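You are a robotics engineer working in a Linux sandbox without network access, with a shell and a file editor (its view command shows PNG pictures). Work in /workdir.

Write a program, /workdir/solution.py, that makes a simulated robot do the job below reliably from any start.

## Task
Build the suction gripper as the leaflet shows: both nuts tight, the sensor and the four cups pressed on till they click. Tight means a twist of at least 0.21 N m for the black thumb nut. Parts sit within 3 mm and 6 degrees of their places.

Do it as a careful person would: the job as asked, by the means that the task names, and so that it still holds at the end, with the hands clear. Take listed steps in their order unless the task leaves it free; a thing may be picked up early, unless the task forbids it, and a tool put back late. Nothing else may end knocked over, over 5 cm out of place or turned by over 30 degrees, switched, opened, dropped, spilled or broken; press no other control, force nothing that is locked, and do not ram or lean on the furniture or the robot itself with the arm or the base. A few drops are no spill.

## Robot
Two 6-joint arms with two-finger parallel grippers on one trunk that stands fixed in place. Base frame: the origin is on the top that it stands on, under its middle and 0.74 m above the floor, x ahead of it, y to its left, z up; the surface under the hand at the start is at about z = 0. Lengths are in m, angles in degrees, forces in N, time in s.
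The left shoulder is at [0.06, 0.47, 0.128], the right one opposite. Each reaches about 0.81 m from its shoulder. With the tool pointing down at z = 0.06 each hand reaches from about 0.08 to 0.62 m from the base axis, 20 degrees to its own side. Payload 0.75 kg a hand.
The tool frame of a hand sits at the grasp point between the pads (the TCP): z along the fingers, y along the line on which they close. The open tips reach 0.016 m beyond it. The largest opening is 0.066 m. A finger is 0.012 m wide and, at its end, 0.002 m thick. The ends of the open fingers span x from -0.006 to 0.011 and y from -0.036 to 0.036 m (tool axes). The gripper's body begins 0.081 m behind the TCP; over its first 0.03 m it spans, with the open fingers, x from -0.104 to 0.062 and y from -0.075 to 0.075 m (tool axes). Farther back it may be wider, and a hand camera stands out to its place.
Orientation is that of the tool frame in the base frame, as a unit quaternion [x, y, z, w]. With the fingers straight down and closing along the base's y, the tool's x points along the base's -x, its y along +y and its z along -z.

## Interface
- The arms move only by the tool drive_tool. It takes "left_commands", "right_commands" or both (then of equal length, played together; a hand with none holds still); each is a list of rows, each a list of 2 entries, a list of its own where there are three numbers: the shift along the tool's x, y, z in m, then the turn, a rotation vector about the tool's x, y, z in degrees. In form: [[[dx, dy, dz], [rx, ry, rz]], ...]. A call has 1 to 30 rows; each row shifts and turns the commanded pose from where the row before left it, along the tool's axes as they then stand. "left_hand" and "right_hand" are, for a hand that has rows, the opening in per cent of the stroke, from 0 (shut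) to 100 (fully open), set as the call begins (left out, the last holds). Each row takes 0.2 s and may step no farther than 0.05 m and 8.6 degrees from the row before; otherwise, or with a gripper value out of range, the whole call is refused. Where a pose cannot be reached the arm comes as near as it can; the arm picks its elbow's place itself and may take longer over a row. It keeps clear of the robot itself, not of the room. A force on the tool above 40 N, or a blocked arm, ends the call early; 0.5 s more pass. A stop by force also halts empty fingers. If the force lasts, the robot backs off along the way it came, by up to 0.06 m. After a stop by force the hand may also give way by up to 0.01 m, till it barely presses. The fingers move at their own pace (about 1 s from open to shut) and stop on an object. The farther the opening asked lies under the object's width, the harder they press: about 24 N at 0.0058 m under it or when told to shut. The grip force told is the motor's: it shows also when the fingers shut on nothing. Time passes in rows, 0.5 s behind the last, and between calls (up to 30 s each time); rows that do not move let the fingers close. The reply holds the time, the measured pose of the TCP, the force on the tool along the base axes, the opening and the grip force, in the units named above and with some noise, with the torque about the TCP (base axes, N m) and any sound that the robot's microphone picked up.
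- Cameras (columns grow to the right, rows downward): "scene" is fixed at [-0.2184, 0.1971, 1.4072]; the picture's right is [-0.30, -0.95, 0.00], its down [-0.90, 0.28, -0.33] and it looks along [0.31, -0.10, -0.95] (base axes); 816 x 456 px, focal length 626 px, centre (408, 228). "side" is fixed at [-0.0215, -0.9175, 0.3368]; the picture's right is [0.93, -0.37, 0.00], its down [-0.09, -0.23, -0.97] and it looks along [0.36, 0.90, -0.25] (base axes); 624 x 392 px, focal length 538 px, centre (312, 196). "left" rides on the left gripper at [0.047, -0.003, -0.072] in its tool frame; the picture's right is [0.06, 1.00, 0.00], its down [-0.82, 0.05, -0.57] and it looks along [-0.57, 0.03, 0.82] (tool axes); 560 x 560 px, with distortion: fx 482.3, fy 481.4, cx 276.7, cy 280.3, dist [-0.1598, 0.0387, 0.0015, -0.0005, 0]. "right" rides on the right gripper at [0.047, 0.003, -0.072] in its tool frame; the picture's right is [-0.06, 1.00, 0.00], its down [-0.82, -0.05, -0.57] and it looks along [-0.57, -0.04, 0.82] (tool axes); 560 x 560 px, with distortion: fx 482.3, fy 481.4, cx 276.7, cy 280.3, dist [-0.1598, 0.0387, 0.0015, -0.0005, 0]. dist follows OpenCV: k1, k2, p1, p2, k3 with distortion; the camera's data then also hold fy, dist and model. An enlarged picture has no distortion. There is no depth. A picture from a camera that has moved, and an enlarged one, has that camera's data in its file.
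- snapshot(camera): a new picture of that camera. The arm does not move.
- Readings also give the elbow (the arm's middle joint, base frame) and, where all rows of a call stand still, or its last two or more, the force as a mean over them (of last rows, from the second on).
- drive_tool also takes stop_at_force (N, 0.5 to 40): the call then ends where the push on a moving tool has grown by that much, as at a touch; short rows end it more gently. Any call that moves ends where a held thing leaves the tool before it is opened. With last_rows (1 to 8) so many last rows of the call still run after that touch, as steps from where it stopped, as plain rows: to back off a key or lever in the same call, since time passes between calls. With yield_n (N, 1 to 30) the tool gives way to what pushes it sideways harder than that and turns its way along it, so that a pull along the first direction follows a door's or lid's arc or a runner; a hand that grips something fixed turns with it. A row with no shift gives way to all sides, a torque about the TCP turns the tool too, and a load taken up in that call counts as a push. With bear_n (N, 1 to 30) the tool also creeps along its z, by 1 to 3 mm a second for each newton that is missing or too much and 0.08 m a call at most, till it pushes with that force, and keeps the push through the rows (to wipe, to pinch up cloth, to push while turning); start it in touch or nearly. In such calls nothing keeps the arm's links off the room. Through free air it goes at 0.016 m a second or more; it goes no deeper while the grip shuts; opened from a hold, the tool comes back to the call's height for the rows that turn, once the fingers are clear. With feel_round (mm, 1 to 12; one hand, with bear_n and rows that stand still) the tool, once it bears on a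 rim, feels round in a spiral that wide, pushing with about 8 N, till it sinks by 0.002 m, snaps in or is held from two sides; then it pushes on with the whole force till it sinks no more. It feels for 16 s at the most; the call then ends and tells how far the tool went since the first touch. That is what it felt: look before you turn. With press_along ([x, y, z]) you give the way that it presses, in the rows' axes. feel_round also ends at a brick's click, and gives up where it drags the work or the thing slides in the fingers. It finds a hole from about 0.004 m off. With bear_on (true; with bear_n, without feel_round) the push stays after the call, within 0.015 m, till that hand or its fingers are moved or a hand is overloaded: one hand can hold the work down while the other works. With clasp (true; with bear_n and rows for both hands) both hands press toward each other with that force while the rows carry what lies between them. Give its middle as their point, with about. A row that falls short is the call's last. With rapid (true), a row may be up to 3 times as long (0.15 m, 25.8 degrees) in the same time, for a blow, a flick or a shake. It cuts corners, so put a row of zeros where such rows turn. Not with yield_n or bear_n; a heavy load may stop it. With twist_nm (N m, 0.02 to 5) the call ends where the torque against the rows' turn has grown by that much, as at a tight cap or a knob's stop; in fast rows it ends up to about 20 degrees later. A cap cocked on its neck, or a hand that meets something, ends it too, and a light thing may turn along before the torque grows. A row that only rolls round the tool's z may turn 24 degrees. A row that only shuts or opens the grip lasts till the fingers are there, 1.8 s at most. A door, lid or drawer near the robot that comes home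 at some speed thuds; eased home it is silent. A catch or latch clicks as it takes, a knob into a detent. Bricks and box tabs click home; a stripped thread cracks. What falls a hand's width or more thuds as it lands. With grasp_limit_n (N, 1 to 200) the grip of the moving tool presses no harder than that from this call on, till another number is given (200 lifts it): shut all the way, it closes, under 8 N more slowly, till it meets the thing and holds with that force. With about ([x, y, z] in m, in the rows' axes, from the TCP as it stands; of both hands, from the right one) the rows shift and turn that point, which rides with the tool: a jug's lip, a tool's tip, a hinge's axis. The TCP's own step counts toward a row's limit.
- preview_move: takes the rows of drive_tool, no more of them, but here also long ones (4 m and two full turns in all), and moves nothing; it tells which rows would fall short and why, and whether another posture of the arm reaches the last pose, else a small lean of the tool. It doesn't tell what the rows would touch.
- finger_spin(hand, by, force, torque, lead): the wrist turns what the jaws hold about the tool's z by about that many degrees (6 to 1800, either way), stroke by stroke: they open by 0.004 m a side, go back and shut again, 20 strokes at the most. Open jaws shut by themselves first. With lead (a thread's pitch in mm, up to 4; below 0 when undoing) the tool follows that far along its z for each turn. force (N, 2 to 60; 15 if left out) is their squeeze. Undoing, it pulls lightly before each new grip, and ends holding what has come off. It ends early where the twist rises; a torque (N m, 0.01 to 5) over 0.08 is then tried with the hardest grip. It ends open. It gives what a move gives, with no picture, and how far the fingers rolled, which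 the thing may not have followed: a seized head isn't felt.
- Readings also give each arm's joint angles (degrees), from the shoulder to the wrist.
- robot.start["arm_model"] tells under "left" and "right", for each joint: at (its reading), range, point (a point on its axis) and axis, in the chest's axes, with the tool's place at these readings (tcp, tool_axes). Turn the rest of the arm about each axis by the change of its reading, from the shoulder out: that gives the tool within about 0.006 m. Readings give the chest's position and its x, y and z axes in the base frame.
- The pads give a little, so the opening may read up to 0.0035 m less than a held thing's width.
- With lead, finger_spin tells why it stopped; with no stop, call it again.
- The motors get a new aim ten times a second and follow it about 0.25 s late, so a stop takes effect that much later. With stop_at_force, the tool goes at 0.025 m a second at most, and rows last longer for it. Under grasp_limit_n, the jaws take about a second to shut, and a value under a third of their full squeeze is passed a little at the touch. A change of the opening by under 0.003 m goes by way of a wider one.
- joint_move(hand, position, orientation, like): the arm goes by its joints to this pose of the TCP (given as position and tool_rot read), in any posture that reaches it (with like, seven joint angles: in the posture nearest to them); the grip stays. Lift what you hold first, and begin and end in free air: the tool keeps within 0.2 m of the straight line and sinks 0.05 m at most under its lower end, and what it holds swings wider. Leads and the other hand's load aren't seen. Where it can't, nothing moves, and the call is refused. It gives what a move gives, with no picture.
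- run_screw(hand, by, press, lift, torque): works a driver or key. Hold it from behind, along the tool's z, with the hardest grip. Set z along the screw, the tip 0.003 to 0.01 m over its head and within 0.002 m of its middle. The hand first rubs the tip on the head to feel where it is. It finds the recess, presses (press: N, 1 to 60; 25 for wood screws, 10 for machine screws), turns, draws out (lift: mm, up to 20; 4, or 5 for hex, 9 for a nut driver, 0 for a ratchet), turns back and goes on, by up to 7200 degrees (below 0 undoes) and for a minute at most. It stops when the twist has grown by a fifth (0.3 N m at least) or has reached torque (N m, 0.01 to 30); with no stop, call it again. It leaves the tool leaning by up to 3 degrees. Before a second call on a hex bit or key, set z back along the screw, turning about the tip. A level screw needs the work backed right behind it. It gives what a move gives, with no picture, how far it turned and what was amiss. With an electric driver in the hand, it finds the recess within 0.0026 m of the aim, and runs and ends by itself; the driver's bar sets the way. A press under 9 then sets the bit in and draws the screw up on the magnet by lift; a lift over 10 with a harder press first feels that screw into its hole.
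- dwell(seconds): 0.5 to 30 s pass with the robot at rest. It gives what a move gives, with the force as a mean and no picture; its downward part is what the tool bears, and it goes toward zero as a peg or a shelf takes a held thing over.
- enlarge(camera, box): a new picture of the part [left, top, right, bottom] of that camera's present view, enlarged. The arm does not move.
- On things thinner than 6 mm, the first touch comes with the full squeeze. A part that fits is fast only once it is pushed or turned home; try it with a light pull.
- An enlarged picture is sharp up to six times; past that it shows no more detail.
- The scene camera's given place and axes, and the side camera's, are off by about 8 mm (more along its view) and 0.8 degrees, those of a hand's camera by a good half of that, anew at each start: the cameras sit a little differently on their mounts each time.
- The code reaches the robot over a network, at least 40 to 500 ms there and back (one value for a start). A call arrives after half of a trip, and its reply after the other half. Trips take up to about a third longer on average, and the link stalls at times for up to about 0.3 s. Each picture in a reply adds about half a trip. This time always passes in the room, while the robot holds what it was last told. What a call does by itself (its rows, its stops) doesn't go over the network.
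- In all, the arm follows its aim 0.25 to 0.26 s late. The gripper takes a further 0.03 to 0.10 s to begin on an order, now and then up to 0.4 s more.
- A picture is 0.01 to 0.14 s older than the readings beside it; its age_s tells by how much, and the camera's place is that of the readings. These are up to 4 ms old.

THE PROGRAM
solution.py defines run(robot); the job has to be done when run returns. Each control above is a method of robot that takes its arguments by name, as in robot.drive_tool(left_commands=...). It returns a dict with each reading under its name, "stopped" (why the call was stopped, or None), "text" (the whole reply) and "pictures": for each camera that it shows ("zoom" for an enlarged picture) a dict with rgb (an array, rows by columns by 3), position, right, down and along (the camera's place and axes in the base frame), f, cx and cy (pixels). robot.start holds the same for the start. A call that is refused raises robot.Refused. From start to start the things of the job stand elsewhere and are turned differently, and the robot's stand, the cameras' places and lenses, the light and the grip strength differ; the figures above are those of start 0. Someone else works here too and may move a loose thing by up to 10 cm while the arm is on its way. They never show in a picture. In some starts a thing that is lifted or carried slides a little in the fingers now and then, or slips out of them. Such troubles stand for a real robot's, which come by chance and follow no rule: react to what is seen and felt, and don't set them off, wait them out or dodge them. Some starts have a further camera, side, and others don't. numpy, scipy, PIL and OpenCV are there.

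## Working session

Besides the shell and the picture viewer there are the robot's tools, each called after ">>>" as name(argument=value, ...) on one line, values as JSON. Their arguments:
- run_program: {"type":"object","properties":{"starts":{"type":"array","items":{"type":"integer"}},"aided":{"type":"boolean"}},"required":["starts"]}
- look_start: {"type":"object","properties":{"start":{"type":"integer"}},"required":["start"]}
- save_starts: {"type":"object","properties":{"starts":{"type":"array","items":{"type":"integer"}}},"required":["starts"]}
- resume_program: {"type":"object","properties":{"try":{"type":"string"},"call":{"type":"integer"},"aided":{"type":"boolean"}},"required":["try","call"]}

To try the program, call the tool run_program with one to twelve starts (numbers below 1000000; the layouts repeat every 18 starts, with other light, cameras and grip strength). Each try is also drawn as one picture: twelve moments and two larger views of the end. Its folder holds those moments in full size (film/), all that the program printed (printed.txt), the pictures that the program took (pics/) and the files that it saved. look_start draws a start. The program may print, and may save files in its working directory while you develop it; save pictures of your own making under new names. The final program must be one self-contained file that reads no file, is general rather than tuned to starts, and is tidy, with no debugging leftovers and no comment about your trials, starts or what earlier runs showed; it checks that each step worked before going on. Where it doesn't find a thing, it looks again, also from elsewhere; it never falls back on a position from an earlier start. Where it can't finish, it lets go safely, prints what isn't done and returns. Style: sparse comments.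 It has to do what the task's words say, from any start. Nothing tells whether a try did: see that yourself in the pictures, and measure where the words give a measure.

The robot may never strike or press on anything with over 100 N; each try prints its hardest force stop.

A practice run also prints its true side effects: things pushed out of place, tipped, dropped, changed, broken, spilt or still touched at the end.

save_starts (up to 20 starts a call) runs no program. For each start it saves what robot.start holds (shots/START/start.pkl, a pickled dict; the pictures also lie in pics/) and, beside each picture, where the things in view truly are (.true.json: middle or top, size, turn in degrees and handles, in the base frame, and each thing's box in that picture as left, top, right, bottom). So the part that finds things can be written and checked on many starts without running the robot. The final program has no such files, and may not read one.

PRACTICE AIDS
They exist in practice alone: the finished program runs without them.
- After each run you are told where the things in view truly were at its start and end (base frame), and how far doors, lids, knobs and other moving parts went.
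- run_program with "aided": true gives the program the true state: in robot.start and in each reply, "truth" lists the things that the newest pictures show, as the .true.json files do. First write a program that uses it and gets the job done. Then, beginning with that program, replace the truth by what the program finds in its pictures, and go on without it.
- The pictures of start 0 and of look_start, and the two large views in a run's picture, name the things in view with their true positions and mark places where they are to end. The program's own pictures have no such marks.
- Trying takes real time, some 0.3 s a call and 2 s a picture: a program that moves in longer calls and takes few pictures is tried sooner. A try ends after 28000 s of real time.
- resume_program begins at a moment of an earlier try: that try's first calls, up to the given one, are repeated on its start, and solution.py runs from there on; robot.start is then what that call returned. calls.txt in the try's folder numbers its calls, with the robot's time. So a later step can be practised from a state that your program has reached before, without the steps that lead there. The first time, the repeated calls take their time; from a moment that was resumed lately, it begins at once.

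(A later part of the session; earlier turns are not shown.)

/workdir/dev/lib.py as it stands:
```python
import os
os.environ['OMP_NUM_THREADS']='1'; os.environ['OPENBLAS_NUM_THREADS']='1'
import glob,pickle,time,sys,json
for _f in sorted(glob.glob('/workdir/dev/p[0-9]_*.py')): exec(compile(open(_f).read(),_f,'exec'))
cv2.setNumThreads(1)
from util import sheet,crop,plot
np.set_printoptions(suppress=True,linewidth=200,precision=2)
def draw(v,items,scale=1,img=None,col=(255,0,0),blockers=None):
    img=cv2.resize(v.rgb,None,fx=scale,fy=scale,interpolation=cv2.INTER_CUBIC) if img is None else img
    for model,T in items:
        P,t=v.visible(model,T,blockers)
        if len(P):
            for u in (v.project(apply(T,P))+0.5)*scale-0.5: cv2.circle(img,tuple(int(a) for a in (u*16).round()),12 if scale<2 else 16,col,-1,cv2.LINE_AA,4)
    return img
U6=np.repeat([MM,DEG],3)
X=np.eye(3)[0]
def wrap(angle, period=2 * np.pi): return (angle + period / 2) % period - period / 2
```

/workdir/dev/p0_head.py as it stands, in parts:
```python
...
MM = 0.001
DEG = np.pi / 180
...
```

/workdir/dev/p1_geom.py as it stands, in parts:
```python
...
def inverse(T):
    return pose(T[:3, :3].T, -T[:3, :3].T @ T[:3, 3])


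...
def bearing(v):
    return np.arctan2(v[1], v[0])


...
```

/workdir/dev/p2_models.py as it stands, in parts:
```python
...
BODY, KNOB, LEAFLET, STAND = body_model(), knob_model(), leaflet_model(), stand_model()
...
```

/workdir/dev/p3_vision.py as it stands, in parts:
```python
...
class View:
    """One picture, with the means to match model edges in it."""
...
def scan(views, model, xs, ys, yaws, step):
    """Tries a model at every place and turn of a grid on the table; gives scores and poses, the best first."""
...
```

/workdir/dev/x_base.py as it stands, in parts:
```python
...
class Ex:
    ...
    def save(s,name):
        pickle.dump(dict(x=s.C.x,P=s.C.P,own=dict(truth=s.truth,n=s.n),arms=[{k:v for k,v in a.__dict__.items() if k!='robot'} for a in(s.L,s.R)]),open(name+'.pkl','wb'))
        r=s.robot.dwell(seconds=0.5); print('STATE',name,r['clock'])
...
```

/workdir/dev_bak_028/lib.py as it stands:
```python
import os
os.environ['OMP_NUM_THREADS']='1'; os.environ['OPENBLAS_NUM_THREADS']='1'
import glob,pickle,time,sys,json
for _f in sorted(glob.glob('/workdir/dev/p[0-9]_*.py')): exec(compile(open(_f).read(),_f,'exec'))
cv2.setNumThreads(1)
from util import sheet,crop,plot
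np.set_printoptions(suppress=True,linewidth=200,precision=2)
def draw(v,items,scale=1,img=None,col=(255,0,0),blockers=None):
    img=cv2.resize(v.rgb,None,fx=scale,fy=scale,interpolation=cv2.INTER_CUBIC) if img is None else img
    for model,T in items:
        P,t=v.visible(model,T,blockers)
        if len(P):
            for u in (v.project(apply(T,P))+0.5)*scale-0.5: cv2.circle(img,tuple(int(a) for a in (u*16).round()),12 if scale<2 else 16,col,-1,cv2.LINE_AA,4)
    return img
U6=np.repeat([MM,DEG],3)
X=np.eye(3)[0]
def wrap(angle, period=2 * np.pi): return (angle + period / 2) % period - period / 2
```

```bash
cd /workdir/dev; cat t_scan.py; cat util.py | head -50; cat > t18.py <<'E'
from lib import *
from PIL import Image
def load(p):
    d=json.load(open(p[:-4]+'.json')); 
    d=dict(d); d['rgb']=np.array(Image.open(p).convert('RGB')); return d
if __name__=='__main__':
    p='/workdir/runs/029_start75/pics/003_scene.png'
    d=load(p); print({k:v for k,v in d.items() if k!='rgb'})
    v=View(d)
    found=scan([v], BODY, (0.05, 0.55), (-0.3, 0.3), np.arange(0, 180, 6) * DEG, 5 * MM)
    for s,T in found[:30]: print(round(s,3),T[:2,3],round(bearing(T[:3,0])/DEG))
    img=draw(v,[(BODY,inverse(v.camera)@found[0][1])],2)
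    Image.fromarray(img).save('/workdir/pics/a.png')
E
python3 t18.py
```

```text
from lib import *
TR=pickle.load(open('truth18.pkl','rb')); ims=[]
for s in range(18):
    d=pickle.load(open(f'/workdir/shots/{s}/start.pkl','rb')); v=View(d['pictures']['scene']); out=f'{s:2d}'; im=v.rgb.copy()
    for name,M,xs,ys,yaws,step,off in (('gripper body',BODY,(0.05,0.55),(-0.3,0.3),np.arange(0,180,6)*DEG,0.005,0),('leaflet',LEAFLET,(0.38,0.72),(-0.25,0.25),np.arange(-12,13,2)*DEG,0.005,90)):
        t0=time.time(); f=scan([v],M,xs,ys,yaws,step); T=f[0][1]
        other=[sc for sc,U in f if np.linalg.norm(U[:3,3]-T[:3,3])>0.03 or abs(wrap(bearing(U[:3,0])-bearing(T[:3,0]),np.pi))>0.4]
        tr=[t for t in TR[s] if t['name']==name]
        e=(((T[:2,3]-tr[0]['centre'][:2])/MM).round(),round(wrap(bearing(T[:3,0])-(tr[0]['yaw']+off)*DEG,np.pi)/DEG)) if tr else T[:2,3]
        out+=f' | {f[0][0]:.2f} next {max(other+[0]):.2f} {e} {time.time()-t0:.1f}s'; im=draw(v,[(M,inverse(v.camera)@T)],img=im)
    print(out); ims.append(im)
sheet(ims,'a',4,(400,260))
import numpy as np, cv2, pickle
def proj(p,P):
    P=np.atleast_2d(P)-p['position']
    X=np.stack([P@p['right'],P@p['down'],P@p['along']],1)
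    x=X[:,0]/X[:,2]; y=X[:,1]/X[:,2]
    if 'dist' in p:
        k1,k2,p1,p2,k3=p['dist']; r=x*x+y*y; s=1+k1*r+k2*r*r
        x,y=x*s+2*p1*x*y+p2*(r+2*x*x),y*s+p1*(r+2*y*y)+2*p2*x*y
    return np.stack([p['f']*x+p['cx'],p.get('fy',p['f'])*y+p['cy']],1)
def sheet(ims,name,cols=4,size=None):
    ims=[cv2.resize(i,size,interpolation=cv2.INTER_CUBIC if size[0]>i.shape[1] else cv2.INTER_AREA) if size else i for i in ims]
    while len(ims)%cols: ims.append(ims[0]*0)
    cv2.imwrite('/workdir/pics/'+name+'.png',np.vstack([np.hstack(ims[i:i+cols]) for i in range(0,len(ims),cols)])[:,:,::-1])
def crop(im,c,h):
    return cv2.getRectSubPix(im,(2*h,2*h),(float(c[0]),float(c[1])))
COL=[(220,0,0),(0,150,0),(0,0,230),(0,170,190),(190,0,190),(0,0,0),(230,140,0),(120,120,120)]
def plot(series,title='',w=260,h=220,line=False):
    im=np.full((h,w,3),255,np.uint8); xs=np.concatenate([np.ravel(s[0]) for s in series]); ys=np.concatenate([np.ravel(s[1]) for s in series])
    x0,x1,y0,y1=xs.min(),xs.max()+1e-9,ys.min(),ys.max()+1e-9
    f=lambda x,y:(int(8+(x-x0)/(x1-x0)*(w-16)),int(h-16-(y-y0)/(y1-y0)*(h-34)))
    if x0<0<x1: cv2.line(im,f(0,y0),f(0,y1),(200,200,200))
    if y0<0<y1: cv2.line(im,f(x0,0),f(x1,0),(200,200,200))
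    for i,s in enumerate(series):
        pts=[f(x,y) for x,y in zip(s[0],s[1])]
        if line and len(pts)>1: cv2.polylines(im,[np.array(pts)],False,COL[i%8],1,cv2.LINE_AA)
        for p in pts: cv2.circle(im,p,1 if line else 2,COL[i%8],-1)
    cv2.putText(im,f'{title} y[{y0:.2f},{y1:.2f}]',(2,12),0,0.4,(0,0,0),1,cv2.LINE_AA); cv2.putText(im,f'x[{x0:.2f},{x1:.2f}]',(2,h-3),0,0.4,(0,0,0),1,cv2.LINE_AA); cv2.rectangle(im,(0,0),(w-1,h-1),(0,0,0))
    return im
{'position': [0.5115, -0.769, 0.6486], 'right': [0.9522, 0.3055, 0.0], 'down': [0.1849, -0.5763, -0.7961], 'along': [-0.2432, 0.758, -0.6052], 'f': 505.4, 'cx': 408.0, 'cy': 228.0, 'age_s': 0.112}
0.22 [0.34 0.06] 66
0.211 [0.34 0.06] 72
0.208 [0.34 0.06] 60
0.189 [0.4  0.19] 78
0.187 [0.34 0.06] 54
0.183 [0.38 0.18] 48
0.178 [0.26 0.03] 144
0.174 [0.26 0.03] 150
0.173 [0.38 0.19] 84
0.168 [0.4  0.21] 6
0.168 [0.4  0.21] 12
0.165 [0.11 0.29] 162
0.164 [0.11 0.29] 156
0.16 [0.4  0.16] 168
0.157 [0.13 0.2 ] 90
0.156 [0.38 0.18] 42
0.154 [0.34 0.17] 138
0.151 [0.4  0.16] 174
0.147 [0.4  0.21] 18
0.145 [0.13 0.2 ] 96
0.142 [0.35 0.2 ] 30
0.141 [0.34 0.17] 132
0.141 [0.36 0.2 ] 24
0.134 [0.4  0.21] 0
0.13 [0.29 0.18] 126
0.129 [0.08 0.22] 120
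0.125 [ 0.3  -0.02] 36
0.12 [ 0.34 -0.01] 102
0.113 [0.07 0.22] 114
0.105 [0.34 0.05] 108
```

View /workdir/pics/a.png

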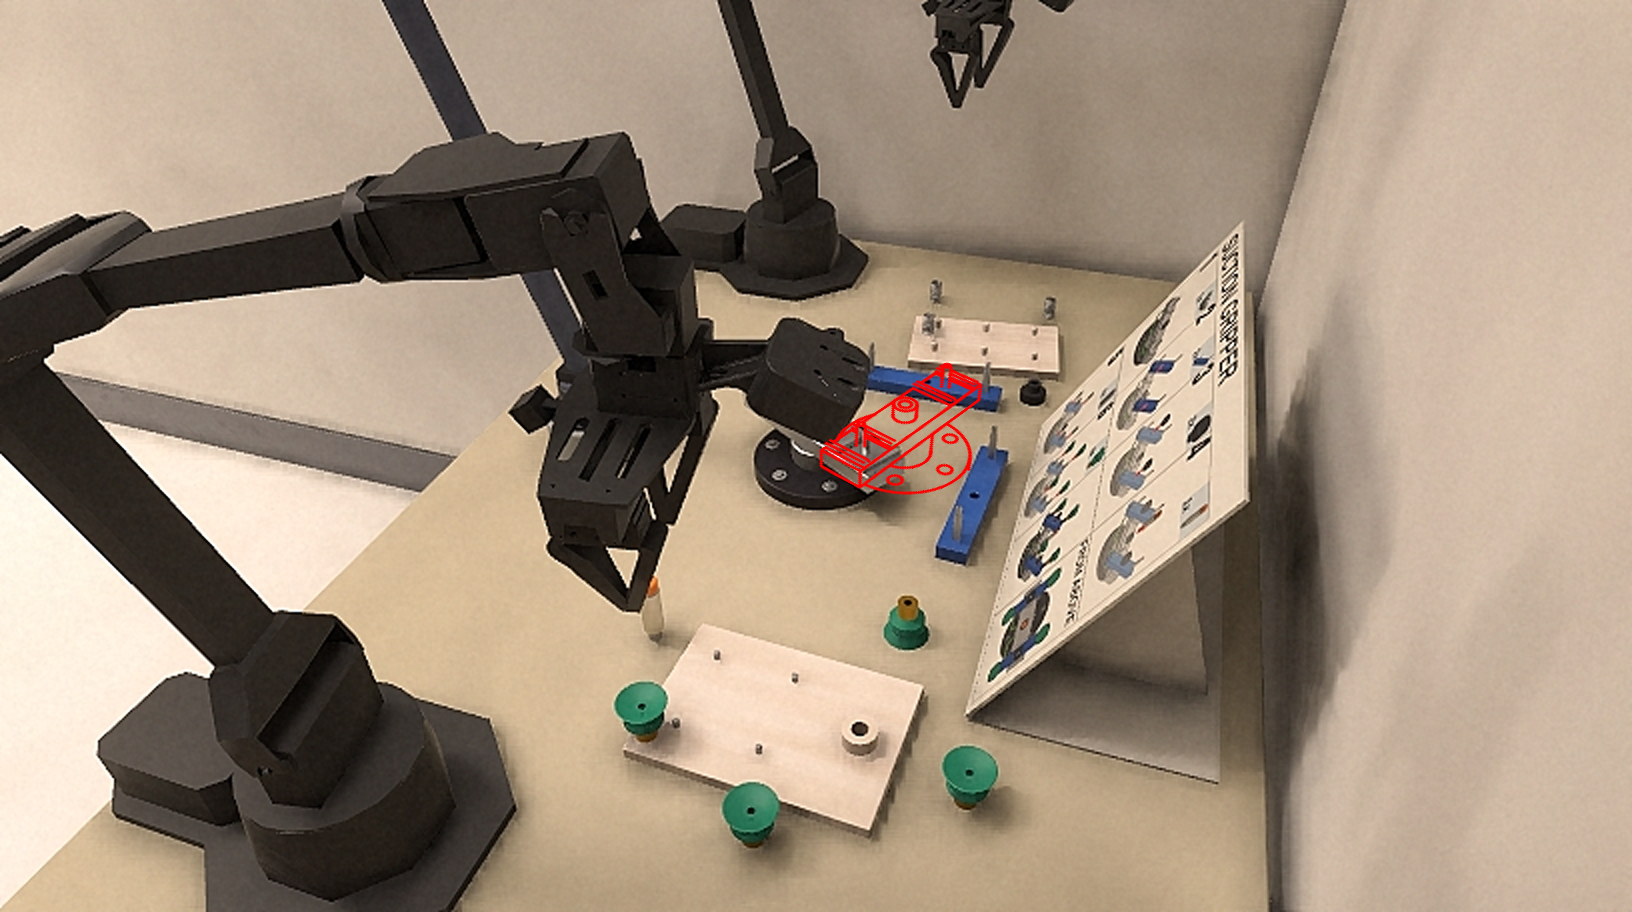

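```bash
cd /workdir/dev; cat p5_arm.py
```

```text
# ---------------------------------------------------------------- the arms

class Trouble(Exception):
    """A step did not go as planned."""


class Hopeless(Exception):
    """There is no use in trying again."""


MOUNTS = {"left": pose(turn(np.array([-28.1, -26.45, 83.65]) * DEG), (0.0473, -0.0031, -0.0709)),
          "right": pose(turn(np.array([-26.9, -28.5, 90.2]) * DEG), (0.0473, 0.0033, -0.0714))}
POSE_UNITS = np.repeat([MM, DEG], 3)
WIDEST = 0.066
PAD = np.array([4.5, 0, 12]) * MM
STIFFNESS = np.array([43, 265, 227, 10.4, 37, 10.4])
JITTER = np.array([0.07, 0.07, 0.15, 0.07, 0.07, 0.07]) * DEG
# Joint offsets, sag under the arm's weight, and the set of the base and of the gripper.
ERROR_SIZES = np.r_[np.array([1.3, 0.7, 0.6, 2.2, 1.8, 3.5, 0.8, 0.8, 2.5]) * DEG,
                    np.repeat([1.0, 0.3, 1.2, 0.35], 3) * np.tile(POSE_UNITS, 2)]


def weight_levers(q):
    """How hard gravity pulls on each joint, as a lever in metres."""
    fore = about_y(q[1] + q[2])
    rolled = fore @ about_z(q[3])
    tool = rolled @ about_y(q[4])[:, 2]
    moment = 0.1 * np.cross(tool, -Z)
    elbow = 0.22 * fore[0, 2] + 0.55 * moment[1]
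    return np.array([0, 0.28 * np.sin(q[1] + ELBOW_SET) + elbow, elbow, moment @ fore[:, 2], moment @ rolled[:, 1], 0])


def friction_band(q):
    """The middle and half width of the band in which an aim can lead the joints without moving them."""
    levers = weight_levers(q)
    middle = -np.array([0, 0.3, 0, 0, 0, 0]) - np.array([0, 2.6, 1.6, 11, 3, 0]) * levers
    half = np.array([0.11, 0.5, 0.45, 0.2, 0.2, 0.15]) + np.array([0, 1.0, 0, 0, 0, 0]) * np.abs(levers)
    return middle * DEG, half * DEG


def cholesky(covariance):
    values, vectors = np.linalg.eigh(covariance / np.outer(POSE_UNITS, POSE_UNITS))
    return POSE_UNITS[:, None] * vectors * np.sqrt(np.maximum(values, 1e-6))


def derivative(function, x, sizes):
    """How a pose changes with each of its parameters."""
    base = function(x)
    return np.stack([difference(function(x + 0.01 * step), base) / (0.01 * step.sum()) for step in np.diag(sizes)], 1)


class Ear:
    """Counts the parts that have clicked home and not popped off again."""

    def __init__(self):
        self.latched = 0

    def hear(self, reply):
        sounds = str(reply.get("heard"))
        self.latched += sounds.count("snap") + sounds.count("click") - sounds.count("pop")
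        return reply


class Arm:
    def __init__(self, robot, ear, name):
        self.robot, self.ear, self.name = robot, ear, name
        self.side = 1 if name == "left" else -1
        self.shoulder = np.array([0.06, 0.47 * self.side, 0.128])
        self.signs = np.array([-self.side, 1, 1, -self.side, 1, -self.side])
        self.errors = np.zeros(len(ERROR_SIZES))
        self.mount = MOUNTS[name]
        self.mount_doubt = np.diag(np.square([5.5, 5.5, 5.5, 0.5, 0.5, 0.5] * POSE_UNITS))
        self.learnt = np.zeros((2, 6))
        self.offsets, self.shunned = [], []
        self.aim = self.goal = None
        self.held = self.grip = None
        self.table_tones = []
        self.read(robot.start)

    def read(self, reply):
        q = np.delete(reply[self.name + "_joint angles"], 2) * DEG * self.signs
        told = pose(Rotation.from_quat(reply[self.name + "_tool_rot"]).as_matrix(), reply[self.name + "_position"])
        weights = 0.035 * DEG / (0.12 * POSE_UNITS)
        J = jacobian(q, self.shoulder) * weights[:, None]
        miss = difference(told, forward(q, self.shoulder)) * weights
        self.q = q + np.linalg.solve(J.T @ J + np.eye(6), J.T @ miss)
        self.opening = reply[self.name + "_opening"]
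        self.twist = reply[self.name + "_torque"][2]
        return reply

    def tool(self, q=None, errors=None):
        """Where the tool truly is at these readings."""
        q = self.q if q is None else q
        e = self.errors if errors is None else errors
        bent = q + e[:6] + np.array([0, e[6], e[7], e[8], e[8], 0]) * weight_levers(q) * (0, 2, 2, 1, 1, 0)
        return nudge(forward(bent, self.shoulder), e[9:15], self.shoulder) @ pose(turn(e[18:]), e[15:18])

    def camera(self):
        return self.tool() @ self.mount

    def joints(self, T):
        """The readings at which the tool is truly at T."""
        q = backward(T, self.shoulder)
        for _ in range(3):
            if not np.isnan(q[0]):
                q = backward(T @ inverse(self.tool(q)) @ forward(q, self.shoulder), self.shoulder)
        return q

    def call(self, control, **arguments):
        aim, self.aim = self.aim, None
        reply = self.read(self.ear.hear(getattr(self.robot, control)(**arguments)))
        if not (reply["stopped"] or "bear_n" in arguments or "out of reach" in reply["text"]):
            self.aim = aim
        return reply

    def take_aim(self, q):
        """Sends the arm to known aims, which the rows that follow build on."""
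        T = forward(q + friction_band(q)[0], self.shoulder)
        aim = backward(T, self.shoulder)
        reply = self.call("joint_move", hand=self.name, position=T[:3, 3].tolist(),
                          orientation=Rotation.from_matrix(T[:3, :3]).as_quat().tolist(),
                          like=np.insert(aim * self.signs / DEG, 2, 0).tolist())
        self.aim = None if reply["stopped"] else aim

    def known_aim(self):
        """The aim, taken anew if a stop or a search has changed it."""
        if self.aim is None:
            self.take_aim(self.q)
        if self.aim is None:
            raise Trouble("the %s arm is blocked" % self.name)
        return self.aim

    def send(self, aims, opening=None, **options):
        rows, last = [], self.known_aim()
        for aim in aims:
            for count in range(1, 60):
                poses = [forward(via, self.shoulder) for via in np.linspace(last, aim, count + 1)]
                moves = np.array([difference(inverse(a) @ b, np.eye(4)) for a, b in zip(poses, poses[1:])]).reshape(-1, 2, 3)
                if (np.linalg.norm(moves, axis=2) < (0.045, 7.8 * DEG)).all():
                    break
            rows += (moves / [[1], [DEG]]).tolist()
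            last = aim
        self.aim = last
        return self.drive(rows, opening, **options)

    def drive(self, rows, opening=None, **options):
        if opening is not None:
            options[self.name + "_hand"] = float(np.clip(100 * opening / WIDEST, 0, 100))
        for first in range(0, len(rows), 30):
            reply = self.call("drive_tool", **{self.name + "_commands": rows[first:first + 30]}, **options)
            if reply["stopped"]:
                break
        return reply

    def lead(self, q, way):
        """The aim that drags each joint to q, moving the way given (-1 to 1)."""
        middle, half = friction_band(q)
        down, up = middle - half + self.learnt[0], middle + half + self.learnt[1]
        return q + (up + down) / 2 + way * (up - down) / 2

    def follow(self, path, learn=0.0, **options):
        """Drives through joint readings, one row each, allowing for sag and friction."""
        start = self.q
        middle, half = friction_band(start)
        if self.aim is not None and (np.abs(self.aim - start - middle) > half + 1.2 * DEG).any():
            self.aim = None
        steps = np.diff([start] + list(path), axis=0)
        share = np.linalg.norm(steps, axis=1, keepdims=True)
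        ways = np.clip(steps * share.sum() / np.maximum(share, 1e-9) / (0.06 * DEG), -1, 1)
        for row in range(1, len(ways)):
            ways[row] = ways[row] if share[row] > 1e-9 else ways[row - 1]
        reply = self.send([self.lead(q, way) for q, way in zip(path, ways)], **options)
        if learn and not reply["stopped"]:
            miss = np.clip(path[-1] - self.q, -0.6 * DEG, 0.6 * DEG)
            stuck = np.abs(self.q - start) < 0.3 * np.abs(path[-1] - start)
            self.learnt += np.where(stuck, miss + 0.04 * DEG * ways[-1], learn * miss) * [ways[-1] < -0.9, ways[-1] > 0.9]
            self.learnt = np.clip(self.learnt, -0.7 * DEG, 0.7 * DEG)
        return reply

    def paces(self, a, b, length, angle):
        """How many steps it takes between two postures if none is to be longer than these."""
        far = np.linalg.norm(forward(a, self.shoulder)[:3, 3] - forward(b, self.shoulder)[:3, 3])
        return int(max(far / length, np.abs(b - a).max() / angle)) + 1

    def travel(self, path, **options):
        """Drives through postures, easing in at each."""
        rows = []
        for a, b in zip([self.q] + path, path):
            if not np.array_equal(a, b):
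                count = self.paces(a, b, 35 * MM, 7 * DEG)
                rows += [a + (b - a) * share / count for share in [*range(1, count), count - 0.35, count]]
        return self.follow(rows + [path[-1]], **options)

    def line(self, T, pace, learn=0.0, **options):
        """Moves the tool straight to T, by so many metres a row."""
        start = self.tool()
        gap = difference(T, start)
        count = int(max(np.linalg.norm(gap[:3]), 0.15 * np.linalg.norm(gap[3:])) / pace) + 1
        shares = np.linspace(0, 1, count + 1)[1:]
        if pace > 4 * MM and count > 1:
            shares = np.r_[shares[:-1], 1 - np.array([0.4, 0.12, 0]) / count]
        path = [self.joints(nudge(start, gap * share)) for share in shares]
        if np.isnan(path).any():
            raise Trouble("out of reach")
        return self.follow(path, learn, **options)

    def rest(self, rows=1, **options):
        return self.drive([[[0, 0, 0], [0, 0, 0]]] * rows, **options)

    def relax(self, rows=1, **options):
        """Takes the aim back to the middle of the friction band, so that the arm neither creeps nor presses."""
        return self.send([self.lead(self.q, 0)] * rows, **options)

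    def bring(self, q, point, place, R):
        """Readings near q that put a point of the tool at a place with the elbow left alone, the tool nearly at R."""
        q, free = q.copy(), [0, 1, 3, 4, 5]
        weights = np.repeat([1 / (0.02 * MM), 1 / DEG], 3)
        for _ in range(3):
            now, J = self.tool(q), jacobian(q, self.shoulder)
            J[:3] += np.cross(J[3:].T, now[:3, :3] @ point).T
            wish = np.r_[place - apply(now, point), turn_vector(R @ now[:3, :3].T)]
            q[free] += np.linalg.lstsq(J[:, free] * weights[:, None], wish * weights, rcond=None)[0]
        return q

    def stroke(self, T, point, offset=np.zeros(3), pace=2 * MM, learn=0.0, **options):
        """Takes a point of the tool to where T puts it, plus an offset; the elbow, which jitters most, stays still."""
        start, goal = apply(self.tool(), point), apply(T, point) + offset
        count = int(np.linalg.norm(goal - start) / pace) + 1
        path = [self.q]
        for share in np.linspace(0, 1, count + 1)[1:]:
            place = start + (goal - start) * share
            if not offset[:2].any() and goal[2] < start[2]:
                place[:2] = goal[:2]
            path.append(self.bring(path[-1], point, place, T[:3, :3]))
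        return self.follow(path[1:], learn, **options)

    def approach(self, T, point, height, across, **options):
        """Brings a point of the tool to a height over where T puts it, coming from above."""
        q = self.bring(self.joints(T), point, apply(T, point) + (height + 8 * MM) * Z, T[:3, :3])
        if not np.isfinite(q).all():
            raise Trouble("out of reach")
        count = self.paces(self.q, q, 8 * MM, 4 * DEG)
        self.follow([*np.linspace(self.q, q, count + 1)[1:], q], 0.3, **options)
        self.stroke(T, point, height * Z, learn=0.5)
        return self.settle(T, point, height, across)

    def roll(self, angle, pace=23.9 * DEG, **options):
        """Turns the last joint alone, by so much a row."""
        count = int(abs(angle) / pace) + 1
        if self.aim is not None:
            self.aim = self.aim + np.r_[np.zeros(5), angle]
        return self.drive([[[0, 0, 0], [0, 0, angle / count / DEG]]] * count, **options)

    def feel_round(self, width):
        """Lets a held part that bears on a rim seek its hole."""
        return self.rest(3, bear_n=4, feel_round=width / MM, press_along=(-self.tool()[2, :3]).tolist())

    def press(self, force, point, rows=4, **options):
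        """Pushes straight down at a point of the tool, by the aims that make the joints' springs bear that force."""
        J = jacobian(self.q, self.shoulder)
        load = -force * (J[2] + np.cross(J[3:].T, self.tool()[:3, :3] @ point)[:, 2])
        aim = self.lead(self.q, np.array([0, 1, 0, 0, 0, 0])) + load / STIFFNESS
        return self.send(list(np.linspace(self.known_aim(), aim, rows + 1)[1:]) + [aim], **options)

    def settle(self, T, point, height, across, along=1.2 * MM, tries=8):
        """Corrects till a point of the tool stands so high over where T puts it; tells what is left."""
        for attempt in range(tries + 1):
            miss = apply(T, point) + height * Z - apply(self.tool(), point)
            if np.hypot(*miss[:2]) < across and abs(miss[2]) < along or attempt == tries:
                return miss
            J = jacobian(self.q, self.shoulder)
            J[:3] += np.cross(J[3:].T, self.tool()[:3, :3] @ point).T
            scale = np.array([across, across, along, *[0.7 * DEG] * 3])
            wish = np.r_[miss, np.zeros(3)] / scale
            self.follow([self.q + sparse_step(J / scale[:, None], wish)], learn=0.4)

    def view(self):
        view = View(self.ear.hear(self.robot.snapshot(camera=self.name))["pictures"][self.name])
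        # The picture is newer than the readings; its stated place tells how far the arm has crept since.
        self.offsets.append(view.camera[:3, 3] - (forward(self.q, self.shoulder) @ MOUNTS[self.name])[:3, 3])
        crept = self.offsets[-1] - np.median(self.offsets, 0) * (1, 1, 0)
        J = jacobian(self.q, self.shoulder)[:3, :3]
        self.q = self.q + np.r_[np.linalg.solve(J.T @ J + 0.003 * np.eye(3), J.T @ crept), 0, 0, 0]
        view.camera = self.camera()
        return view

    def mask_fingers(self, view):
        for side in (-1, 1):
            hull = apply(inverse(self.mount), finger_points(FINGER_HULL, self.opening, side))
            view.ignore(view.shadow(np.vstack([np.linspace(a, b, 12) for a, b in itertools.combinations(hull, 2)])))

    def in_hand(self):
        """The solids of the fingers and of what they hold, in the camera's frame."""
        solids = fingers_model(self.opening).solids
        if self.held:
            solids += self.held.kind.model.solids.moved(self.held.T)
        return solids.moved(inverse(self.mount))

    def squared(self, T):
        """The pose T of the held part, as the shut fingers centre it and square it between them."""
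        G, point = self.grip.G, self.grip.point
        error = shift(*-point) @ T @ inverse(G) @ shift(*point)
        return nudge(G, difference(error, np.eye(4)) * (1, 0, 1, 0, 1, 0), point)

    def see_held(self, view):
        """Measures how the held part sits in the fingers; tells whether it is there."""
        fingers = fingers_model(self.opening + 0.6 * MM).solids.moved(inverse(self.mount))
        to_camera, kind = inverse(self.mount), self.held.kind
        lever = np.eye(6)
        lever[:3, 3:] = np.cross(np.eye(3), to_camera[:3, :3] @ (self.held.T[:3, 3] - PAD)).T
        for sizes in ((2, 0.7, 2, 1.5, 4, 1.5), (5, 1, 5, 3, 14, 3), (5, 2, 5, 7, 14, 7)):
            modes = lever @ np.kron(np.eye(2), to_camera[:3, :3]) * sizes * POSE_UNITS
            match = locate(view, kind.model, to_camera @ self.squared(self.held.T), modes, fingers)
            if match.support > 0.27 and match.x @ match.x < 16:
                self.held.T = self.mount @ match.T
                return True
        return False

    def see_fingers(self, view):
        """Refines the camera's place on the gripper by the fingers' outline."""
        T = inverse(self.mount)
        lever = np.eye(6)
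        lever[:3, 3:] = np.cross(np.eye(3), T[:3, 3]).T
        modes = lever @ cholesky(self.mount_doubt)
        match = locate(view, fingers_model(self.opening), T, modes)
        if match.support > 0.45:
            self.mount = inverse(match.T)
            modes = np.linalg.solve(lever, modes)
            self.mount_doubt = modes @ np.linalg.inv(match.information + np.eye(6)) @ modes.T
        return match


def sparse_step(J, wish):
    """The joint change that does most of what is wished with few joints, since each that moves adds jitter."""
    best = None
    for count in (1, 2, 3, 4):
        for chosen in map(list, itertools.combinations(range(6), count)):
            change = np.zeros(6)
            change[chosen] = np.linalg.lstsq(J[:, chosen], wish, rcond=None)[0]
            cost = np.sum(np.square(J @ change - wish)) + np.sum(np.square((J * JITTER)[:, chosen]))
            if best is None or cost < best[0]:
                best = cost, change
    return best[1]


class Calibration:
    """Estimates the errors of both arms and the place of the body from pictures of the body."""
    UNMODELLED = np.diag(np.square([0.3, 0.3, 0.5, 0.25, 0.25, 0.15] * POSE_UNITS))

    def __init__(self, arms, place):
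        self.arms = arms
        self.model = BODY
        self.sizes = np.r_[ERROR_SIZES, ERROR_SIZES, 18 * MM, 18 * MM, 3 * DEG]
        self.x, self.P = np.r_[np.zeros(2 * len(ERROR_SIZES)), place], np.diag(self.sizes ** 2)
        self.loosen(0, 0)

    def loosen(self, distance, angle):
        """Folds the sightings into the prior and allows that the body has moved since."""
        self.P[-3:, -3:] += np.diag(np.square([distance, distance, angle]))
        self.prior, self.sightings = (self.x, self.P), []

    def body(self, x=None):
        x = self.x if x is None else x
        return pose(about_z(x[-1]), (x[-3], x[-2], 0))

    def share(self, arm):
        return self.arms.index(arm) * len(ERROR_SIZES) + np.arange(len(ERROR_SIZES))

    def expect(self, arm, q):
        """The body's pose in the arm's camera, and its derivative."""
        def seen(y):
            return inverse(arm.tool(q, y[:-3]) @ arm.mount) @ self.body(y)

        used = np.r_[self.share(arm), -3:0]
        H = np.zeros((6, len(self.x)))
        H[:, used] = derivative(seen, self.x[used], self.sizes[used])
        return seen(self.x[used]), H

    def observe(self, arm, view, blockers=None, learn=True):
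        T, H = self.expect(arm, arm.q)
        modes = cholesky(H @ self.P @ H.T + self.UNMODELLED)
        match = locate(view, self.model, T, modes, blockers)
        match.good = match.support > 0.3 and match.support * match.count > 20 and match.x @ match.x < 40
        if match.good and learn:
            if len(self.sightings) > 14:
                self.loosen(0, 0)
            spread = modes @ np.linalg.inv(match.information + 0.02 * np.eye(6))
            self.sightings.append((arm, arm.q, nudge(match.T, spread @ match.x),
                                   np.linalg.inv(spread @ modes.T + self.UNMODELLED)))
            self.solve()
            view.camera = arm.camera()
        return match

    def solve(self):
        for _ in range(3):
            information = np.linalg.inv(self.prior[1])
            pull = information @ (self.prior[0] - self.x)
            for arm, q, seen, weight in self.sightings:
                T, H = self.expect(arm, q)
                information = information + H.T @ weight @ H
                pull = pull + H.T @ weight @ difference(seen, T)
            self.P = np.linalg.inv(information)
            self.x = self.x + self.P @ pull
        for arm in self.arms:
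            arm.errors = self.x[self.share(arm)]
```

```bash
cd /workdir/dev; cat p6_plan.py; cat d_log.py | cut -c1-200 | head -100; cat st.py
```

```text
# ---------------------------------------------------------------- room to move

FINGER_PLANES = hull_planes(FINGER_HULL * MM).astype(np.float32)
BULK_CORNERS = np.vstack([corners(*box) for box in BULK])
LINK_RADII = np.array([50, 45, 45, 55, 45, 40, 40, 40]) * MM
SIDE_LIMITS = (-0.70, 0.578)
SIGHT = about_y(-22 * DEG) @ Z
Reach = collections.namedtuple("Reach", "cost arm grip spin tool opening way")


def link_balls(q, shoulder):
    upper, fore, _ = links(q, shoulder)
    return np.vstack([apply(upper, [(0, 0, 0.14), (0, 0, 0.21), (0, 0, 0.275)]),
                      apply(fore, np.outer([0, 0.08, 0.16, 0.23, 0.3], Z))])


def strain(arm, q):
    """How awkward a posture is: near a joint's limit or the arm's foot, rolled far, or like one that has failed."""
    limits = np.exp(-np.minimum(q - JOINT_LOW, JOINT_HIGH - q) / (9 * DEG)).sum()
    x, y, z = apply(forward(q, arm.shoulder * Z), -40 * MM * Z)
    foot = np.exp((0.18 - np.linalg.norm([x, y, max(z - 0.03, 0)])) / 0.015)
    failed = sum(np.exp(-np.sum(np.square((q - other) / (28 * DEG)))) for other in arm.shunned)
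    return 3 * limits + (q[3] / (70 * DEG)) ** 2 + 2 * foot + 1.5 * failed


class Room:
    """What one arm has to keep clear of, and the postures and paths that do."""

    def __init__(self, arm, points, solids, front):
        self.arm, self.solids, self.front = arm, solids, front
        self.points = points.astype(np.float32)
        self.tree = spatial.cKDTree(points)

    def gaps(self, q, opening):
        """The room left round the fingers, under them, round the gripper's bulk, and round the links."""
        tool = self.arm.tool(q)
        local = (self.points - tool[:3, 3].astype(np.float32)) @ tool[:3, :3].astype(np.float32)
        local[:, 1] = np.abs(local[:, 1])
        local = local[(local[:, 2] < 0.05) & (local[:, 1] < 0.11) & (np.abs(local[:, 0] + 0.025) < 0.12)]
        near = local[(np.abs(local[:, 0]) < 0.055) & (local[:, 2] > -0.1)] - np.float32(Y * opening / 2)
        fingers = (FINGER_PLANES[:, :3] @ near.T + FINGER_PLANES[:, 3:]).max(0).min(initial=0.03)
        balls = link_balls(q, self.arm.shoulder)
        local = np.vstack([local, apply(inverse(tool), balls[:3])]).T
        outside = np.maximum(np.maximum(BULK[:, 0, :, None] - local, local - BULK[:, 1, :, None]), 0)
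        distances = np.sqrt(np.square(outside).sum(1).min(0))
        distances[-3:] -= LINK_RADII[:3]
        tips = apply(tool, np.vstack([finger_points(FINGER_HULL, opening, side) for side in (-1, 1)]))
        hull = np.vstack([apply(tool, BULK_CORNERS), balls])
        radii = np.r_[np.zeros(len(BULK_CORNERS)), LINK_RADII]
        walls = (np.c_[self.front - hull[:, 0], SIDE_LIMITS[1] - hull[:, 1], hull[:, 1] - SIDE_LIMITS[0]].min(1) - radii).min()
        return np.array([fingers, tips[:, 2].min() + 2.5 * MM, min(distances.min(), hull[:, 2].min()) - 5 * MM,
                         min((self.tree.query(balls)[0] - LINK_RADII).min() - 10 * MM, 3 * walls)])

    def gap_round(self, model, T):
        return self.tree.query(apply(T, model.skin[::2]), distance_upper_bound=0.04)[0].min(initial=0.04)

    def slack(self, q, opening):
        gap = self.gaps(q, opening).min()
        if self.arm.held:
            model, T = self.arm.held.kind.model, self.arm.tool(q) @ self.arm.held.T
            gap = min(gap, self.gap_round(model, T), apply(T, model.skin)[:, 2].min())
        return gap

    def passable(self, path, opening, margin=18 * MM, taper=0.12):
        """Whether a path keeps the margin, which may taper off toward ends that lie close to something."""
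        fine = [path[0]]
        for a, b in zip(path, path[1:]):
            fine += list(np.linspace(a, b, self.arm.paces(a, b, 14 * MM, 5 * DEG) + 1)[1:])
        spots = np.array([forward(q, self.arm.shoulder)[:3, 3] for q in fine])
        run = np.r_[0, np.cumsum(np.linalg.norm(np.diff(spots, axis=0), axis=1))]
        first, last = (self.slack(q, opening) - 2 * MM for q in (path[0], path[-1]))
        needed = np.minimum(margin, np.minimum(first + taper * run, last + taper * (run[-1] - run)))
        order = np.random.default_rng(0).permutation(len(fine))
        return all(self.slack(fine[i], opening) > needed[i] for i in order)

    def raised(self, q, height):
        """The posture with the tool at least that high, drawn in or pushed out as far as it must be."""
        T = self.arm.tool(q)
        if T[2, 3] >= height:
            return q
        out = unit((T[:3, 3] - self.arm.shoulder) * (1, 1, 0))
        for back in (0, 0.03, -0.03, 0.06, 0.1):
            higher = self.arm.joints(shift(*(Z * (height - T[2, 3]) - back * out)) @ T)
            if in_range(higher):
                return higher
        return q

    def route(self, goal, opening):
        start = self.arm.q
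        rng = np.random.default_rng(0)
        for a, b in ((0.13, 0.13), (0.17, 0.17), (0.22, 0.22), (0.28, 0.28), (0.34, 0.34), (0, 0.22), (0.22, 0)):
            via = [self.raised(start, a), self.raised(goal, b)]
            if self.passable([start, *via, goal], opening):
                return [*via, goal]
        for margin, taper in np.repeat([(18 * MM, 0.12), (10 * MM, 0.12), (10 * MM, 0.02)], 120, axis=0):
            first, last = (self.raised(q, rng.uniform(0.05, 0.3)) for q in (start, goal))
            middle = first + (last - first) * rng.uniform(-0.2, 1.2, 6) + rng.normal(size=6) * 12 * DEG
            if in_range(middle) and self.slack(middle, opening) > margin:
                if self.passable([start, first, middle, last, goal], opening, margin, taper):
                    return [first, middle, last, goal]
        raise Trouble("no free way for the %s arm" % self.arm.name)

    def viewpoint(self, point, distance, azimuth=None, tilt=8 * DEG):
        """The cost and posture of the best clear view of a point, or None."""
        azimuth = bearing(point - self.arm.shoulder) if azimuth is None else azimuth
        choices = []
        for swing, tip, scale in itertools.product(np.arange(-180, 180, 20) * DEG, np.array([-30, -15, 0, 15, 30]) * DEG,
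                                                   (0.8, 1, 1.25)):
            R = tool_frame(azimuth + swing, tilt + tip)
            eye = point - scale * distance * R @ SIGHT
            T = pose(R, eye - R @ self.arm.mount[:3, 3])
            q = backward(T, self.arm.shoulder)
            if in_range(q):
                choices.append((strain(self.arm, q) + 0.5 * swing ** 2 + 6 * tip ** 2 + 4 * abs(scale - 1), T, eye))
        around = point + np.vstack([0.02 * circle(6), np.zeros(3)])
        around = around[self.solids.distance(around) > 3 * MM]
        for cost, T, eye in sorted(choices, key=lambda choice: choice[0]):
            q = self.arm.joints(T)
            if in_range(q) and self.slack(q, WIDEST) > 20 * MM and not self.solids.hide(eye, around).any():
                return cost, q
        return None

    def reach(self, kind, T, grip, focus=None):
        """The easiest way to close this grip on a part at T and draw it away, or None.

        With a focus, which the camera should face, it is the way to set the part on a seat at T.
        """
        choices, seated = [], focus is not None
        for spin in kind.spins:
            tool = T @ spin @ inverse(grip.G)
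            if tool[2, 2] < -0.3 and abs(tool[2, 1]) < 0.2:
                q = backward(tool, self.arm.shoulder)
                if in_range(q):
                    away = max(0, 0.2 - tool[:2, :3] @ SIGHT @ unit(focus[:2] - T[:2, 3])) if seated else 0
                    blind = max(1.5 * away, 13 * (away - 0.4))
                    choices.append((strain(self.arm, q) + 10 * tool[2, 1] ** 2 + blind, spin, tool))
        best = None
        for cost, spin, tool in sorted(choices, key=lambda choice: choice[0]):
            if best and cost > best.cost - 0.1:
                break
            q = self.arm.joints(tool)
            for spare in (16 * MM, 10 * MM) if in_range(q) else ():
                gaps = self.gaps(q, grip.width + spare)
                if gaps.min() < (-1 * MM if seated else 0):
                    continue
                total = cost + (2 * np.exp(-gaps / (3 * MM)) * (0.3 if seated else 1, 0.3, 1, 1)).sum() + 0.3 * (spare < 12 * MM)
                if best and total > best.cost:
                    continue
                way = self.way_out(kind, T, tool, grip.width + spare, gaps.min(), seated)
                if way is not None:
                    best = Reach(total + 1 - way[2], self.arm, grip, spin, tool, grip.width + spare, way)
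        return best

    def way_out(self, kind, T, tool, opening, gap, seated):
        """A straight stretch along which the hand and the part are free."""
        lengths = np.array([10, 22, 40]) * MM + (kind.travel - 15 * MM) * seated * np.array([0, 0.5, 1]) + 10 * MM * seated * Z
        ways = [Z] if seated else [Z, -tool[:3, 2], unit(unit(-tool[:3, 2] * (1, 1, 0)) + 0.05 * Z)]
        touch = 0 if seated else min(self.gap_round(kind.model, T), 4 * MM) - 0.7 * MM
        for way in ways:
            for length in lengths:
                lift = shift(*way * length)
                q = self.arm.joints(lift @ tool)
                if not in_range(q) or self.gaps(q, opening).min() < min(gap, 3 * MM) - 1 * MM:
                    break
                if not seated and self.gap_round(kind.model, lift @ T) < touch:
                    break
            else:
                return way
        return None


import pickle, glob, time, traceback, sys, io
np.set_printoptions(suppress=True, linewidth=200, precision=1)
D=dict(clock=0.0,calls=0,depth=0,T=None,views=[],replies=[],truth=[],stats=collections.Counter())
CAP=3300
LOG=open('log.txt','w')
def say(*a): print(f"{D['clock']:6.1f}"+' '*(1+D['depth']),*a,file=LOG,flush=True)
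def show(x):
    if isinstance(x,Part): return f"{x.kind.name}@{(x.middle()/MM).round()} lean {lean(x.T)/DEG:.0f}"
    if isinstance(x,Seat): return f"seat:{x.kind.name}{(x.pose()[:2,3]/MM).round()}"
    if isinstance(x,Reach): return f"<{x.arm.name} grip {x.grip.angle/DEG:.0f} cost {x.cost:.1f} tilt {180-lean(x.tool)/DEG:.0f} at {(x.tool[:3,3]/MM).round()} lean {lean(x.tool@x.grip.G)/DEG:.0f} way
    if isinstance(x,Arm): return x.name
    if isinstance(x,Kind): return x.name
    if isinstance(x,Match): return f"M({x.support:.2f},{x.count},{x.x@x.x:.0f},{getattr(x,'good','')})"
    if isinstance(x,(tuple,list)): return '('+', '.join(map(show,x))+')' if len(x)<5 else '[..]'
    if isinstance(x,np.ndarray): return str((x[:3,3] if x.ndim==2 else x)/MM)
    if isinstance(x,View): return 'view'
    return str(x)
def traced(cls,name,before=True,after=None):
    f=getattr(cls,name)
    def g(self,*a,**k):
        if before: say(name,*map(show,a))
        D['depth']+=1; t=time.process_time()
        try: r=f(self,*a,**k)
        except Exception as e:
            if not getattr(e,'said',0):
                e.said=1; say('!!',name,repr(e),[f'{x.name}:{x.lineno}' for x in traceback.extract_tb(e.__traceback__) if x.name!='g'][-3:])
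                if not(name=='look_at'): D['stats'][str(e)[:30]]+=1
            raise
        finally: D['depth']-=1
        if after: after(self,r,*a,**k)
        elif r is not None: say('=',name,show(r),f'{time.process_time()-t:.0f}s')
        return r
    setattr(cls,name,g)
traced(Job,'build',False)
for n in 'fetch plan inspect grasp put set_aside fit review screw_down push_home recover search make_room move_aside find_body set_up finish tighten'.split(): traced(Job,n)
traced(Job,'explore',after=lambda s,r:(say('loose',*map(show,sorted(s.loose,key=lambda p:p.kind.name))),say('boards',[(T[:2,3]/MM,round(bearing(T[:3,0])/DEG)) for m,T in s.boards]),D['stats'].update({
traced(Job,'look_at',False,lambda *a,**k:0); traced(Job,'travel',False,lambda *a,**k:0)
traced(Job,'sight',False,lambda s,r,*a,**k:D.update(T=r.copy() if r is not None else D['T']))
traced(Job,'let_go',False,lambda s,r,*a:D.update(T=None))
traced(Job,'measure',False,lambda s,r,seat,*a:say('measure',show(D['match']),None if r is None else difference(r,seat.pose())/POSE_UNITS))
traced(Job,'centre_on',False,lambda s,r,arm,T:say('nut',r[:3,3]/MM,'off',(apply(arm.tool(),11*MM*Z)-r[:3,3])/MM,[(t['centre'],t['yaw']) for t in D['seen'] if 'body' in t['name']]))
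traced(Job,'grasp',False,lambda s,r,p,reach:r and say('held',round(reach.arm.opening/MM,1),difference(reach.arm.held.T,reach.grip.G)/POSE_UNITS))
traced(Calibration,'observe',False,lambda s,r,*a,**k:say('observe',show(r)))
def foot(name):
    def after(a,r,*x,**k):
        if D['T'] is not None and a.held:
            W=a.tool()@a.held.T; f=min((W[:3,3],apply(W,a.held.kind.height*Z)),key=lambda p:p[2])
            say(name,(f-D['T'][:3,3])/MM-a.held.kind.travel/MM*Z,f'lean {min(lean(W),np.pi-lean(W))/DEG:.1f}',x[0] if name=='press' else '')
            if name=='feel_round': D['stats']['feel '+a.held.kind.name]+=1
    return after
for n in('stroke','settle','feel_round','press'): traced(Arm,n,False,foot(n))
traced(Arm,'roll',False,lambda a,r,ang,pace=1,**k:(k or abs(ang)<0.03) and say('r',round(ang/DEG),a.twist,round(a.opening/MM,1)))
_see=Arm.see_held
def see_held(a,v):
    T=a.held.T; r=_see(a,v); say('in hand',r,show(D['match']),difference(a.held.T,T)/POSE_UNITS); return r
Arm.see_held=see_held
_locate=locate
def locate(*a):
    D['match']=m=_locate(*a); return m
_view=Arm.view
def view(a):
    v=_view(a); D['views'].append(dict(call=D['calls'],clock=D['clock'],arm=a.name,q=a.q,opening=a.opening,camera=v.camera,mount=a.mount,held=a.held and (a.held.kind.name,a.held.T),truth=D['truth']));
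Arm.view=view
class Spy:
    def __init__(s,r): s.r=r; s.start=r.start; s.Refused=r.Refused
    def __getattr__(s,k):
        def f(**a):
            if D['clock']>CAP and not D.get('capped'): D['capped']=1; raise Hopeless('CAP')
            r=getattr(s.r,k)(**a); D['calls']+=1; D['clock']=r.get('clock',D['clock']); D['truth']=r.get('truth',[]); D['seen']=D['truth'] or D.get('seen',[])
            if r.get('heard'): say('heard',r['heard'])
            if r.get('stopped'): say('stopped',r['stopped'][:70], 'twist_nm' in a and (r['left_torque'][2],r['right_torque'][2]) or '')
            if k!='snapshot': D['replies'].append((D['calls'],k,{x:(len(y) if 'commands' in x else y) for x,y in a.items()},{x:y for x,y in r.items() if x not in('text','pictures','truth')}))
            return r
        return f
class Saver(pickle.Pickler):
    def persistent_id(s,o):
        if isinstance(o,Spy): return 'robot'
        if isinstance(o,(type,Model,Kind)):
            for k,v in globals().items():
                if v is o: return k
class Loader(pickle.Unpickler):
    def persistent_load(s,k): return D['robot'] if k=='robot' else globals()[k]
_complete=Job.complete
def complete(s,seat):
    s.robot.dwell(seconds=0.5); Saver(open(f"state_{D['clock']:.2f}.pkl",'wb')).dump((s.__dict__,D['calls'])); say('=====',show(seat),'call',D['calls']); _complete(s,seat)
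Job.complete=complete
_run=run
def run(robot):
    say({k:v for k,v in __import__('os').environ.items() if 'THREAD' in k},cv2.getNumThreads())
    D['robot']=spy=Spy(robot); t=time.process_time()
    if robot.start['clock']>1:
        state,D['calls']=Loader(open(sorted(glob.glob(f"/workdir/runs/*/state_{robot.start['clock']:.2f}.pkl"))[-1],'rb')).load()
        Job.set_up=Job.explore=lambda s:0; Job.__init__=lambda s,r:s.__dict__.update(state)
    try: _run(spy)
    except Exception: say(traceback.format_exc()); print('CRASH',traceback.format_exc()[-300:])
    finally: pickle.dump(D['views'],open('views.pkl','wb')); pickle.dump(D['replies'],open('replies.pkl','wb')); print(dict(D['stats']),f'cpu {time.process_time()-t:.0f}',__import__('resource').getrus
from offline import *
class L(pickle.Unpickler):
    def persistent_load(s,k): return None if k=='robot' else globals()[k]
    def find_class(s,m,n): return globals()[n] if n in globals() and isinstance(globals()[n],type) and not m.startswith(('numpy','coll')) else super().find_class(m,n)
def states(run):
    for f in sorted(glob.glob(f'/workdir/runs/{run}/state_*.pkl'),key=lambda f:float(f.split('_')[-1][:-4])):
        j=Job.__new__(Job); j.__dict__.update(L(open(f,'rb')).load()[0]); [a.__dict__.setdefault("shunned",[]) for a in j.arms]; yield float(f.split('_')[-1][:-4]),j
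if __name__=='__main__':
  np.set_printoptions(precision=1)
  for run in sys.argv[1:]:
    for t,j in list(states(run))[-6:]:
        for a in j.arms:
            if a.aim is not None: print(run[-2:],t,a.name[0],(a.aim-a.q-friction_band(a.q)[0])/DEG,'learnt',a.learnt[0]/DEG,a.learnt[1]/DEG)
```

```bash
cd /workdir/runs; for d in 0*_start*; do [ -f $d/log.txt ] && grep -n "slipped out" $d/log.txt | grep -v "^.*DROP" | awk -v d=$d '{print d, $0}' | cut -c1-170 | head -3; done | grep -v "^029" | head -40; ls -d 0*_start* | wc -l
```

```text
028_start63 48: 332.0      !! grasp Trouble('it has slipped out') ['grasp:1900', 'check_hold:1916']
89
```

```bash
cd /workdir/runs; grep -v "observe\|stroke\|settle\|in hand" 029_start71/log.txt | cut -c1-330 | head -70
```

```text
   0.0  {'OPENBLAS_NUM_THREADS': '1', 'OMP_NUM_THREADS': '1'} 2
   0.0   set_up
  45.2   explore
 183.2   loose cross arm@[202. 139.  27.] lean 0 cup@[ 338. -318.   18.] lean 0 cup@[ 266. -239.   30.] lean 0 cup@[ 304. -387.   18.] lean 0 cup@[ 184. -278.   30.] lean 0 sensor@[ 166. -115.   33.] lean 0 spring@[289. 195.   6.] lean 90 spring@[394. 273.  26.] lean 0 spring@[269. 383.  14.] lean 1 spring@[ 526. -169.    7.] le
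 183.2   boards [(array([ 276.8, -227. ]), -4), (array([312.4, 256.8]), 172)]
 214.9   ===== seat:cross arm[-70.   0.] call 73
 214.9   fetch seat:cross arm[-70.   0.]
 214.9    plan seat:cross arm[-70.   0.] (cross arm@[202. 139.  27.] lean 0)
 214.9    = plan (cross arm@[202. 139.  27.] lean 0, <left grip -25 cost 0.2 tilt 25 at [211. 139.  20.] lean 0 way 1.0>, None) 1s
 214.9    inspect cross arm@[202. 139.  27.] lean 0 left
 224.2    = inspect True 4s
 224.2    plan seat:cross arm[-70.   0.] (cross arm@[201. 139.  27.] lean 0)
 224.2    = plan (cross arm@[201. 139.  27.] lean 0, <left grip -25 cost 0.2 tilt 25 at [210. 139.  20.] lean 0 way 1.0>, None) 1s
 224.2     grasp cross arm@[201. 139.  27.] lean 0 <left grip -25 cost 0.2 tilt 25 at [210. 139.  20.] lean 0 way 1.0>
 247.7     = grasp True 2s
 247.7    held 29.7 [-0.6  0.1  1.3 -0.  -0.7 -0.1]
 251.0    DROP cross arm 80 [215.  138.   93.1]
 254.4    !! fetch Trouble('it has slipped out') ['fetch:1843', 'grasp:2316', 'check_hold:1917']
 254.4   recover
 256.8    find_body
 265.2   fetch seat:cross arm[-70.   0.]
 265.2    plan seat:cross arm[-70.   0.] (cross arm@[207. 144.  27.] lean 0)
 265.2    = plan (cross arm@[207. 144.  27.] lean 0, <left grip -25 cost 1.6 tilt 25 at [198. 144.  21.] lean 0 way 1.0>, None) 1s
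 265.2    inspect cross arm@[207. 144.  27.] lean 0 left
 272.6    = inspect True 6s
 272.6    plan seat:cross arm[-70.   0.] (cross arm@[206. 144.  27.] lean 0)
 272.6    = plan (cross arm@[206. 144.  27.] lean 0, <left grip -25 cost 1.5 tilt 25 at [197. 144.  21.] lean 0 way 1.0>, None) 1s
 272.6     grasp cross arm@[206. 144.  27.] lean 0 <left grip -25 cost 1.5 tilt 25 at [197. 144.  21.] lean 0 way 1.0>
 301.1     = grasp True 2s
 301.1    held 29.7 [-0.1  0.   0.7  0.1 -0.6 -0. ]
 301.1   = fetch left 9s
 301.1   fit left seat:cross arm[-70.   0.]
 344.0   review seat:cross arm[-70.   0.]
 358.5    measure M(0.66,265,1,) [ 0.2  0.4  0.3  0.7  0.5 -0.3]
 360.9   ===== seat:cross arm[70.  0.] call 137
 360.9   fetch seat:cross arm[70.  0.]
 360.9    search cross arm
 750.7       !! travel Trouble('no free way for the left arm') ['travel:1552', 'route:1199']
1028.9     !! search Hopeless('no cross arm is to be found') ['search:1673']
1028.9  finish
```

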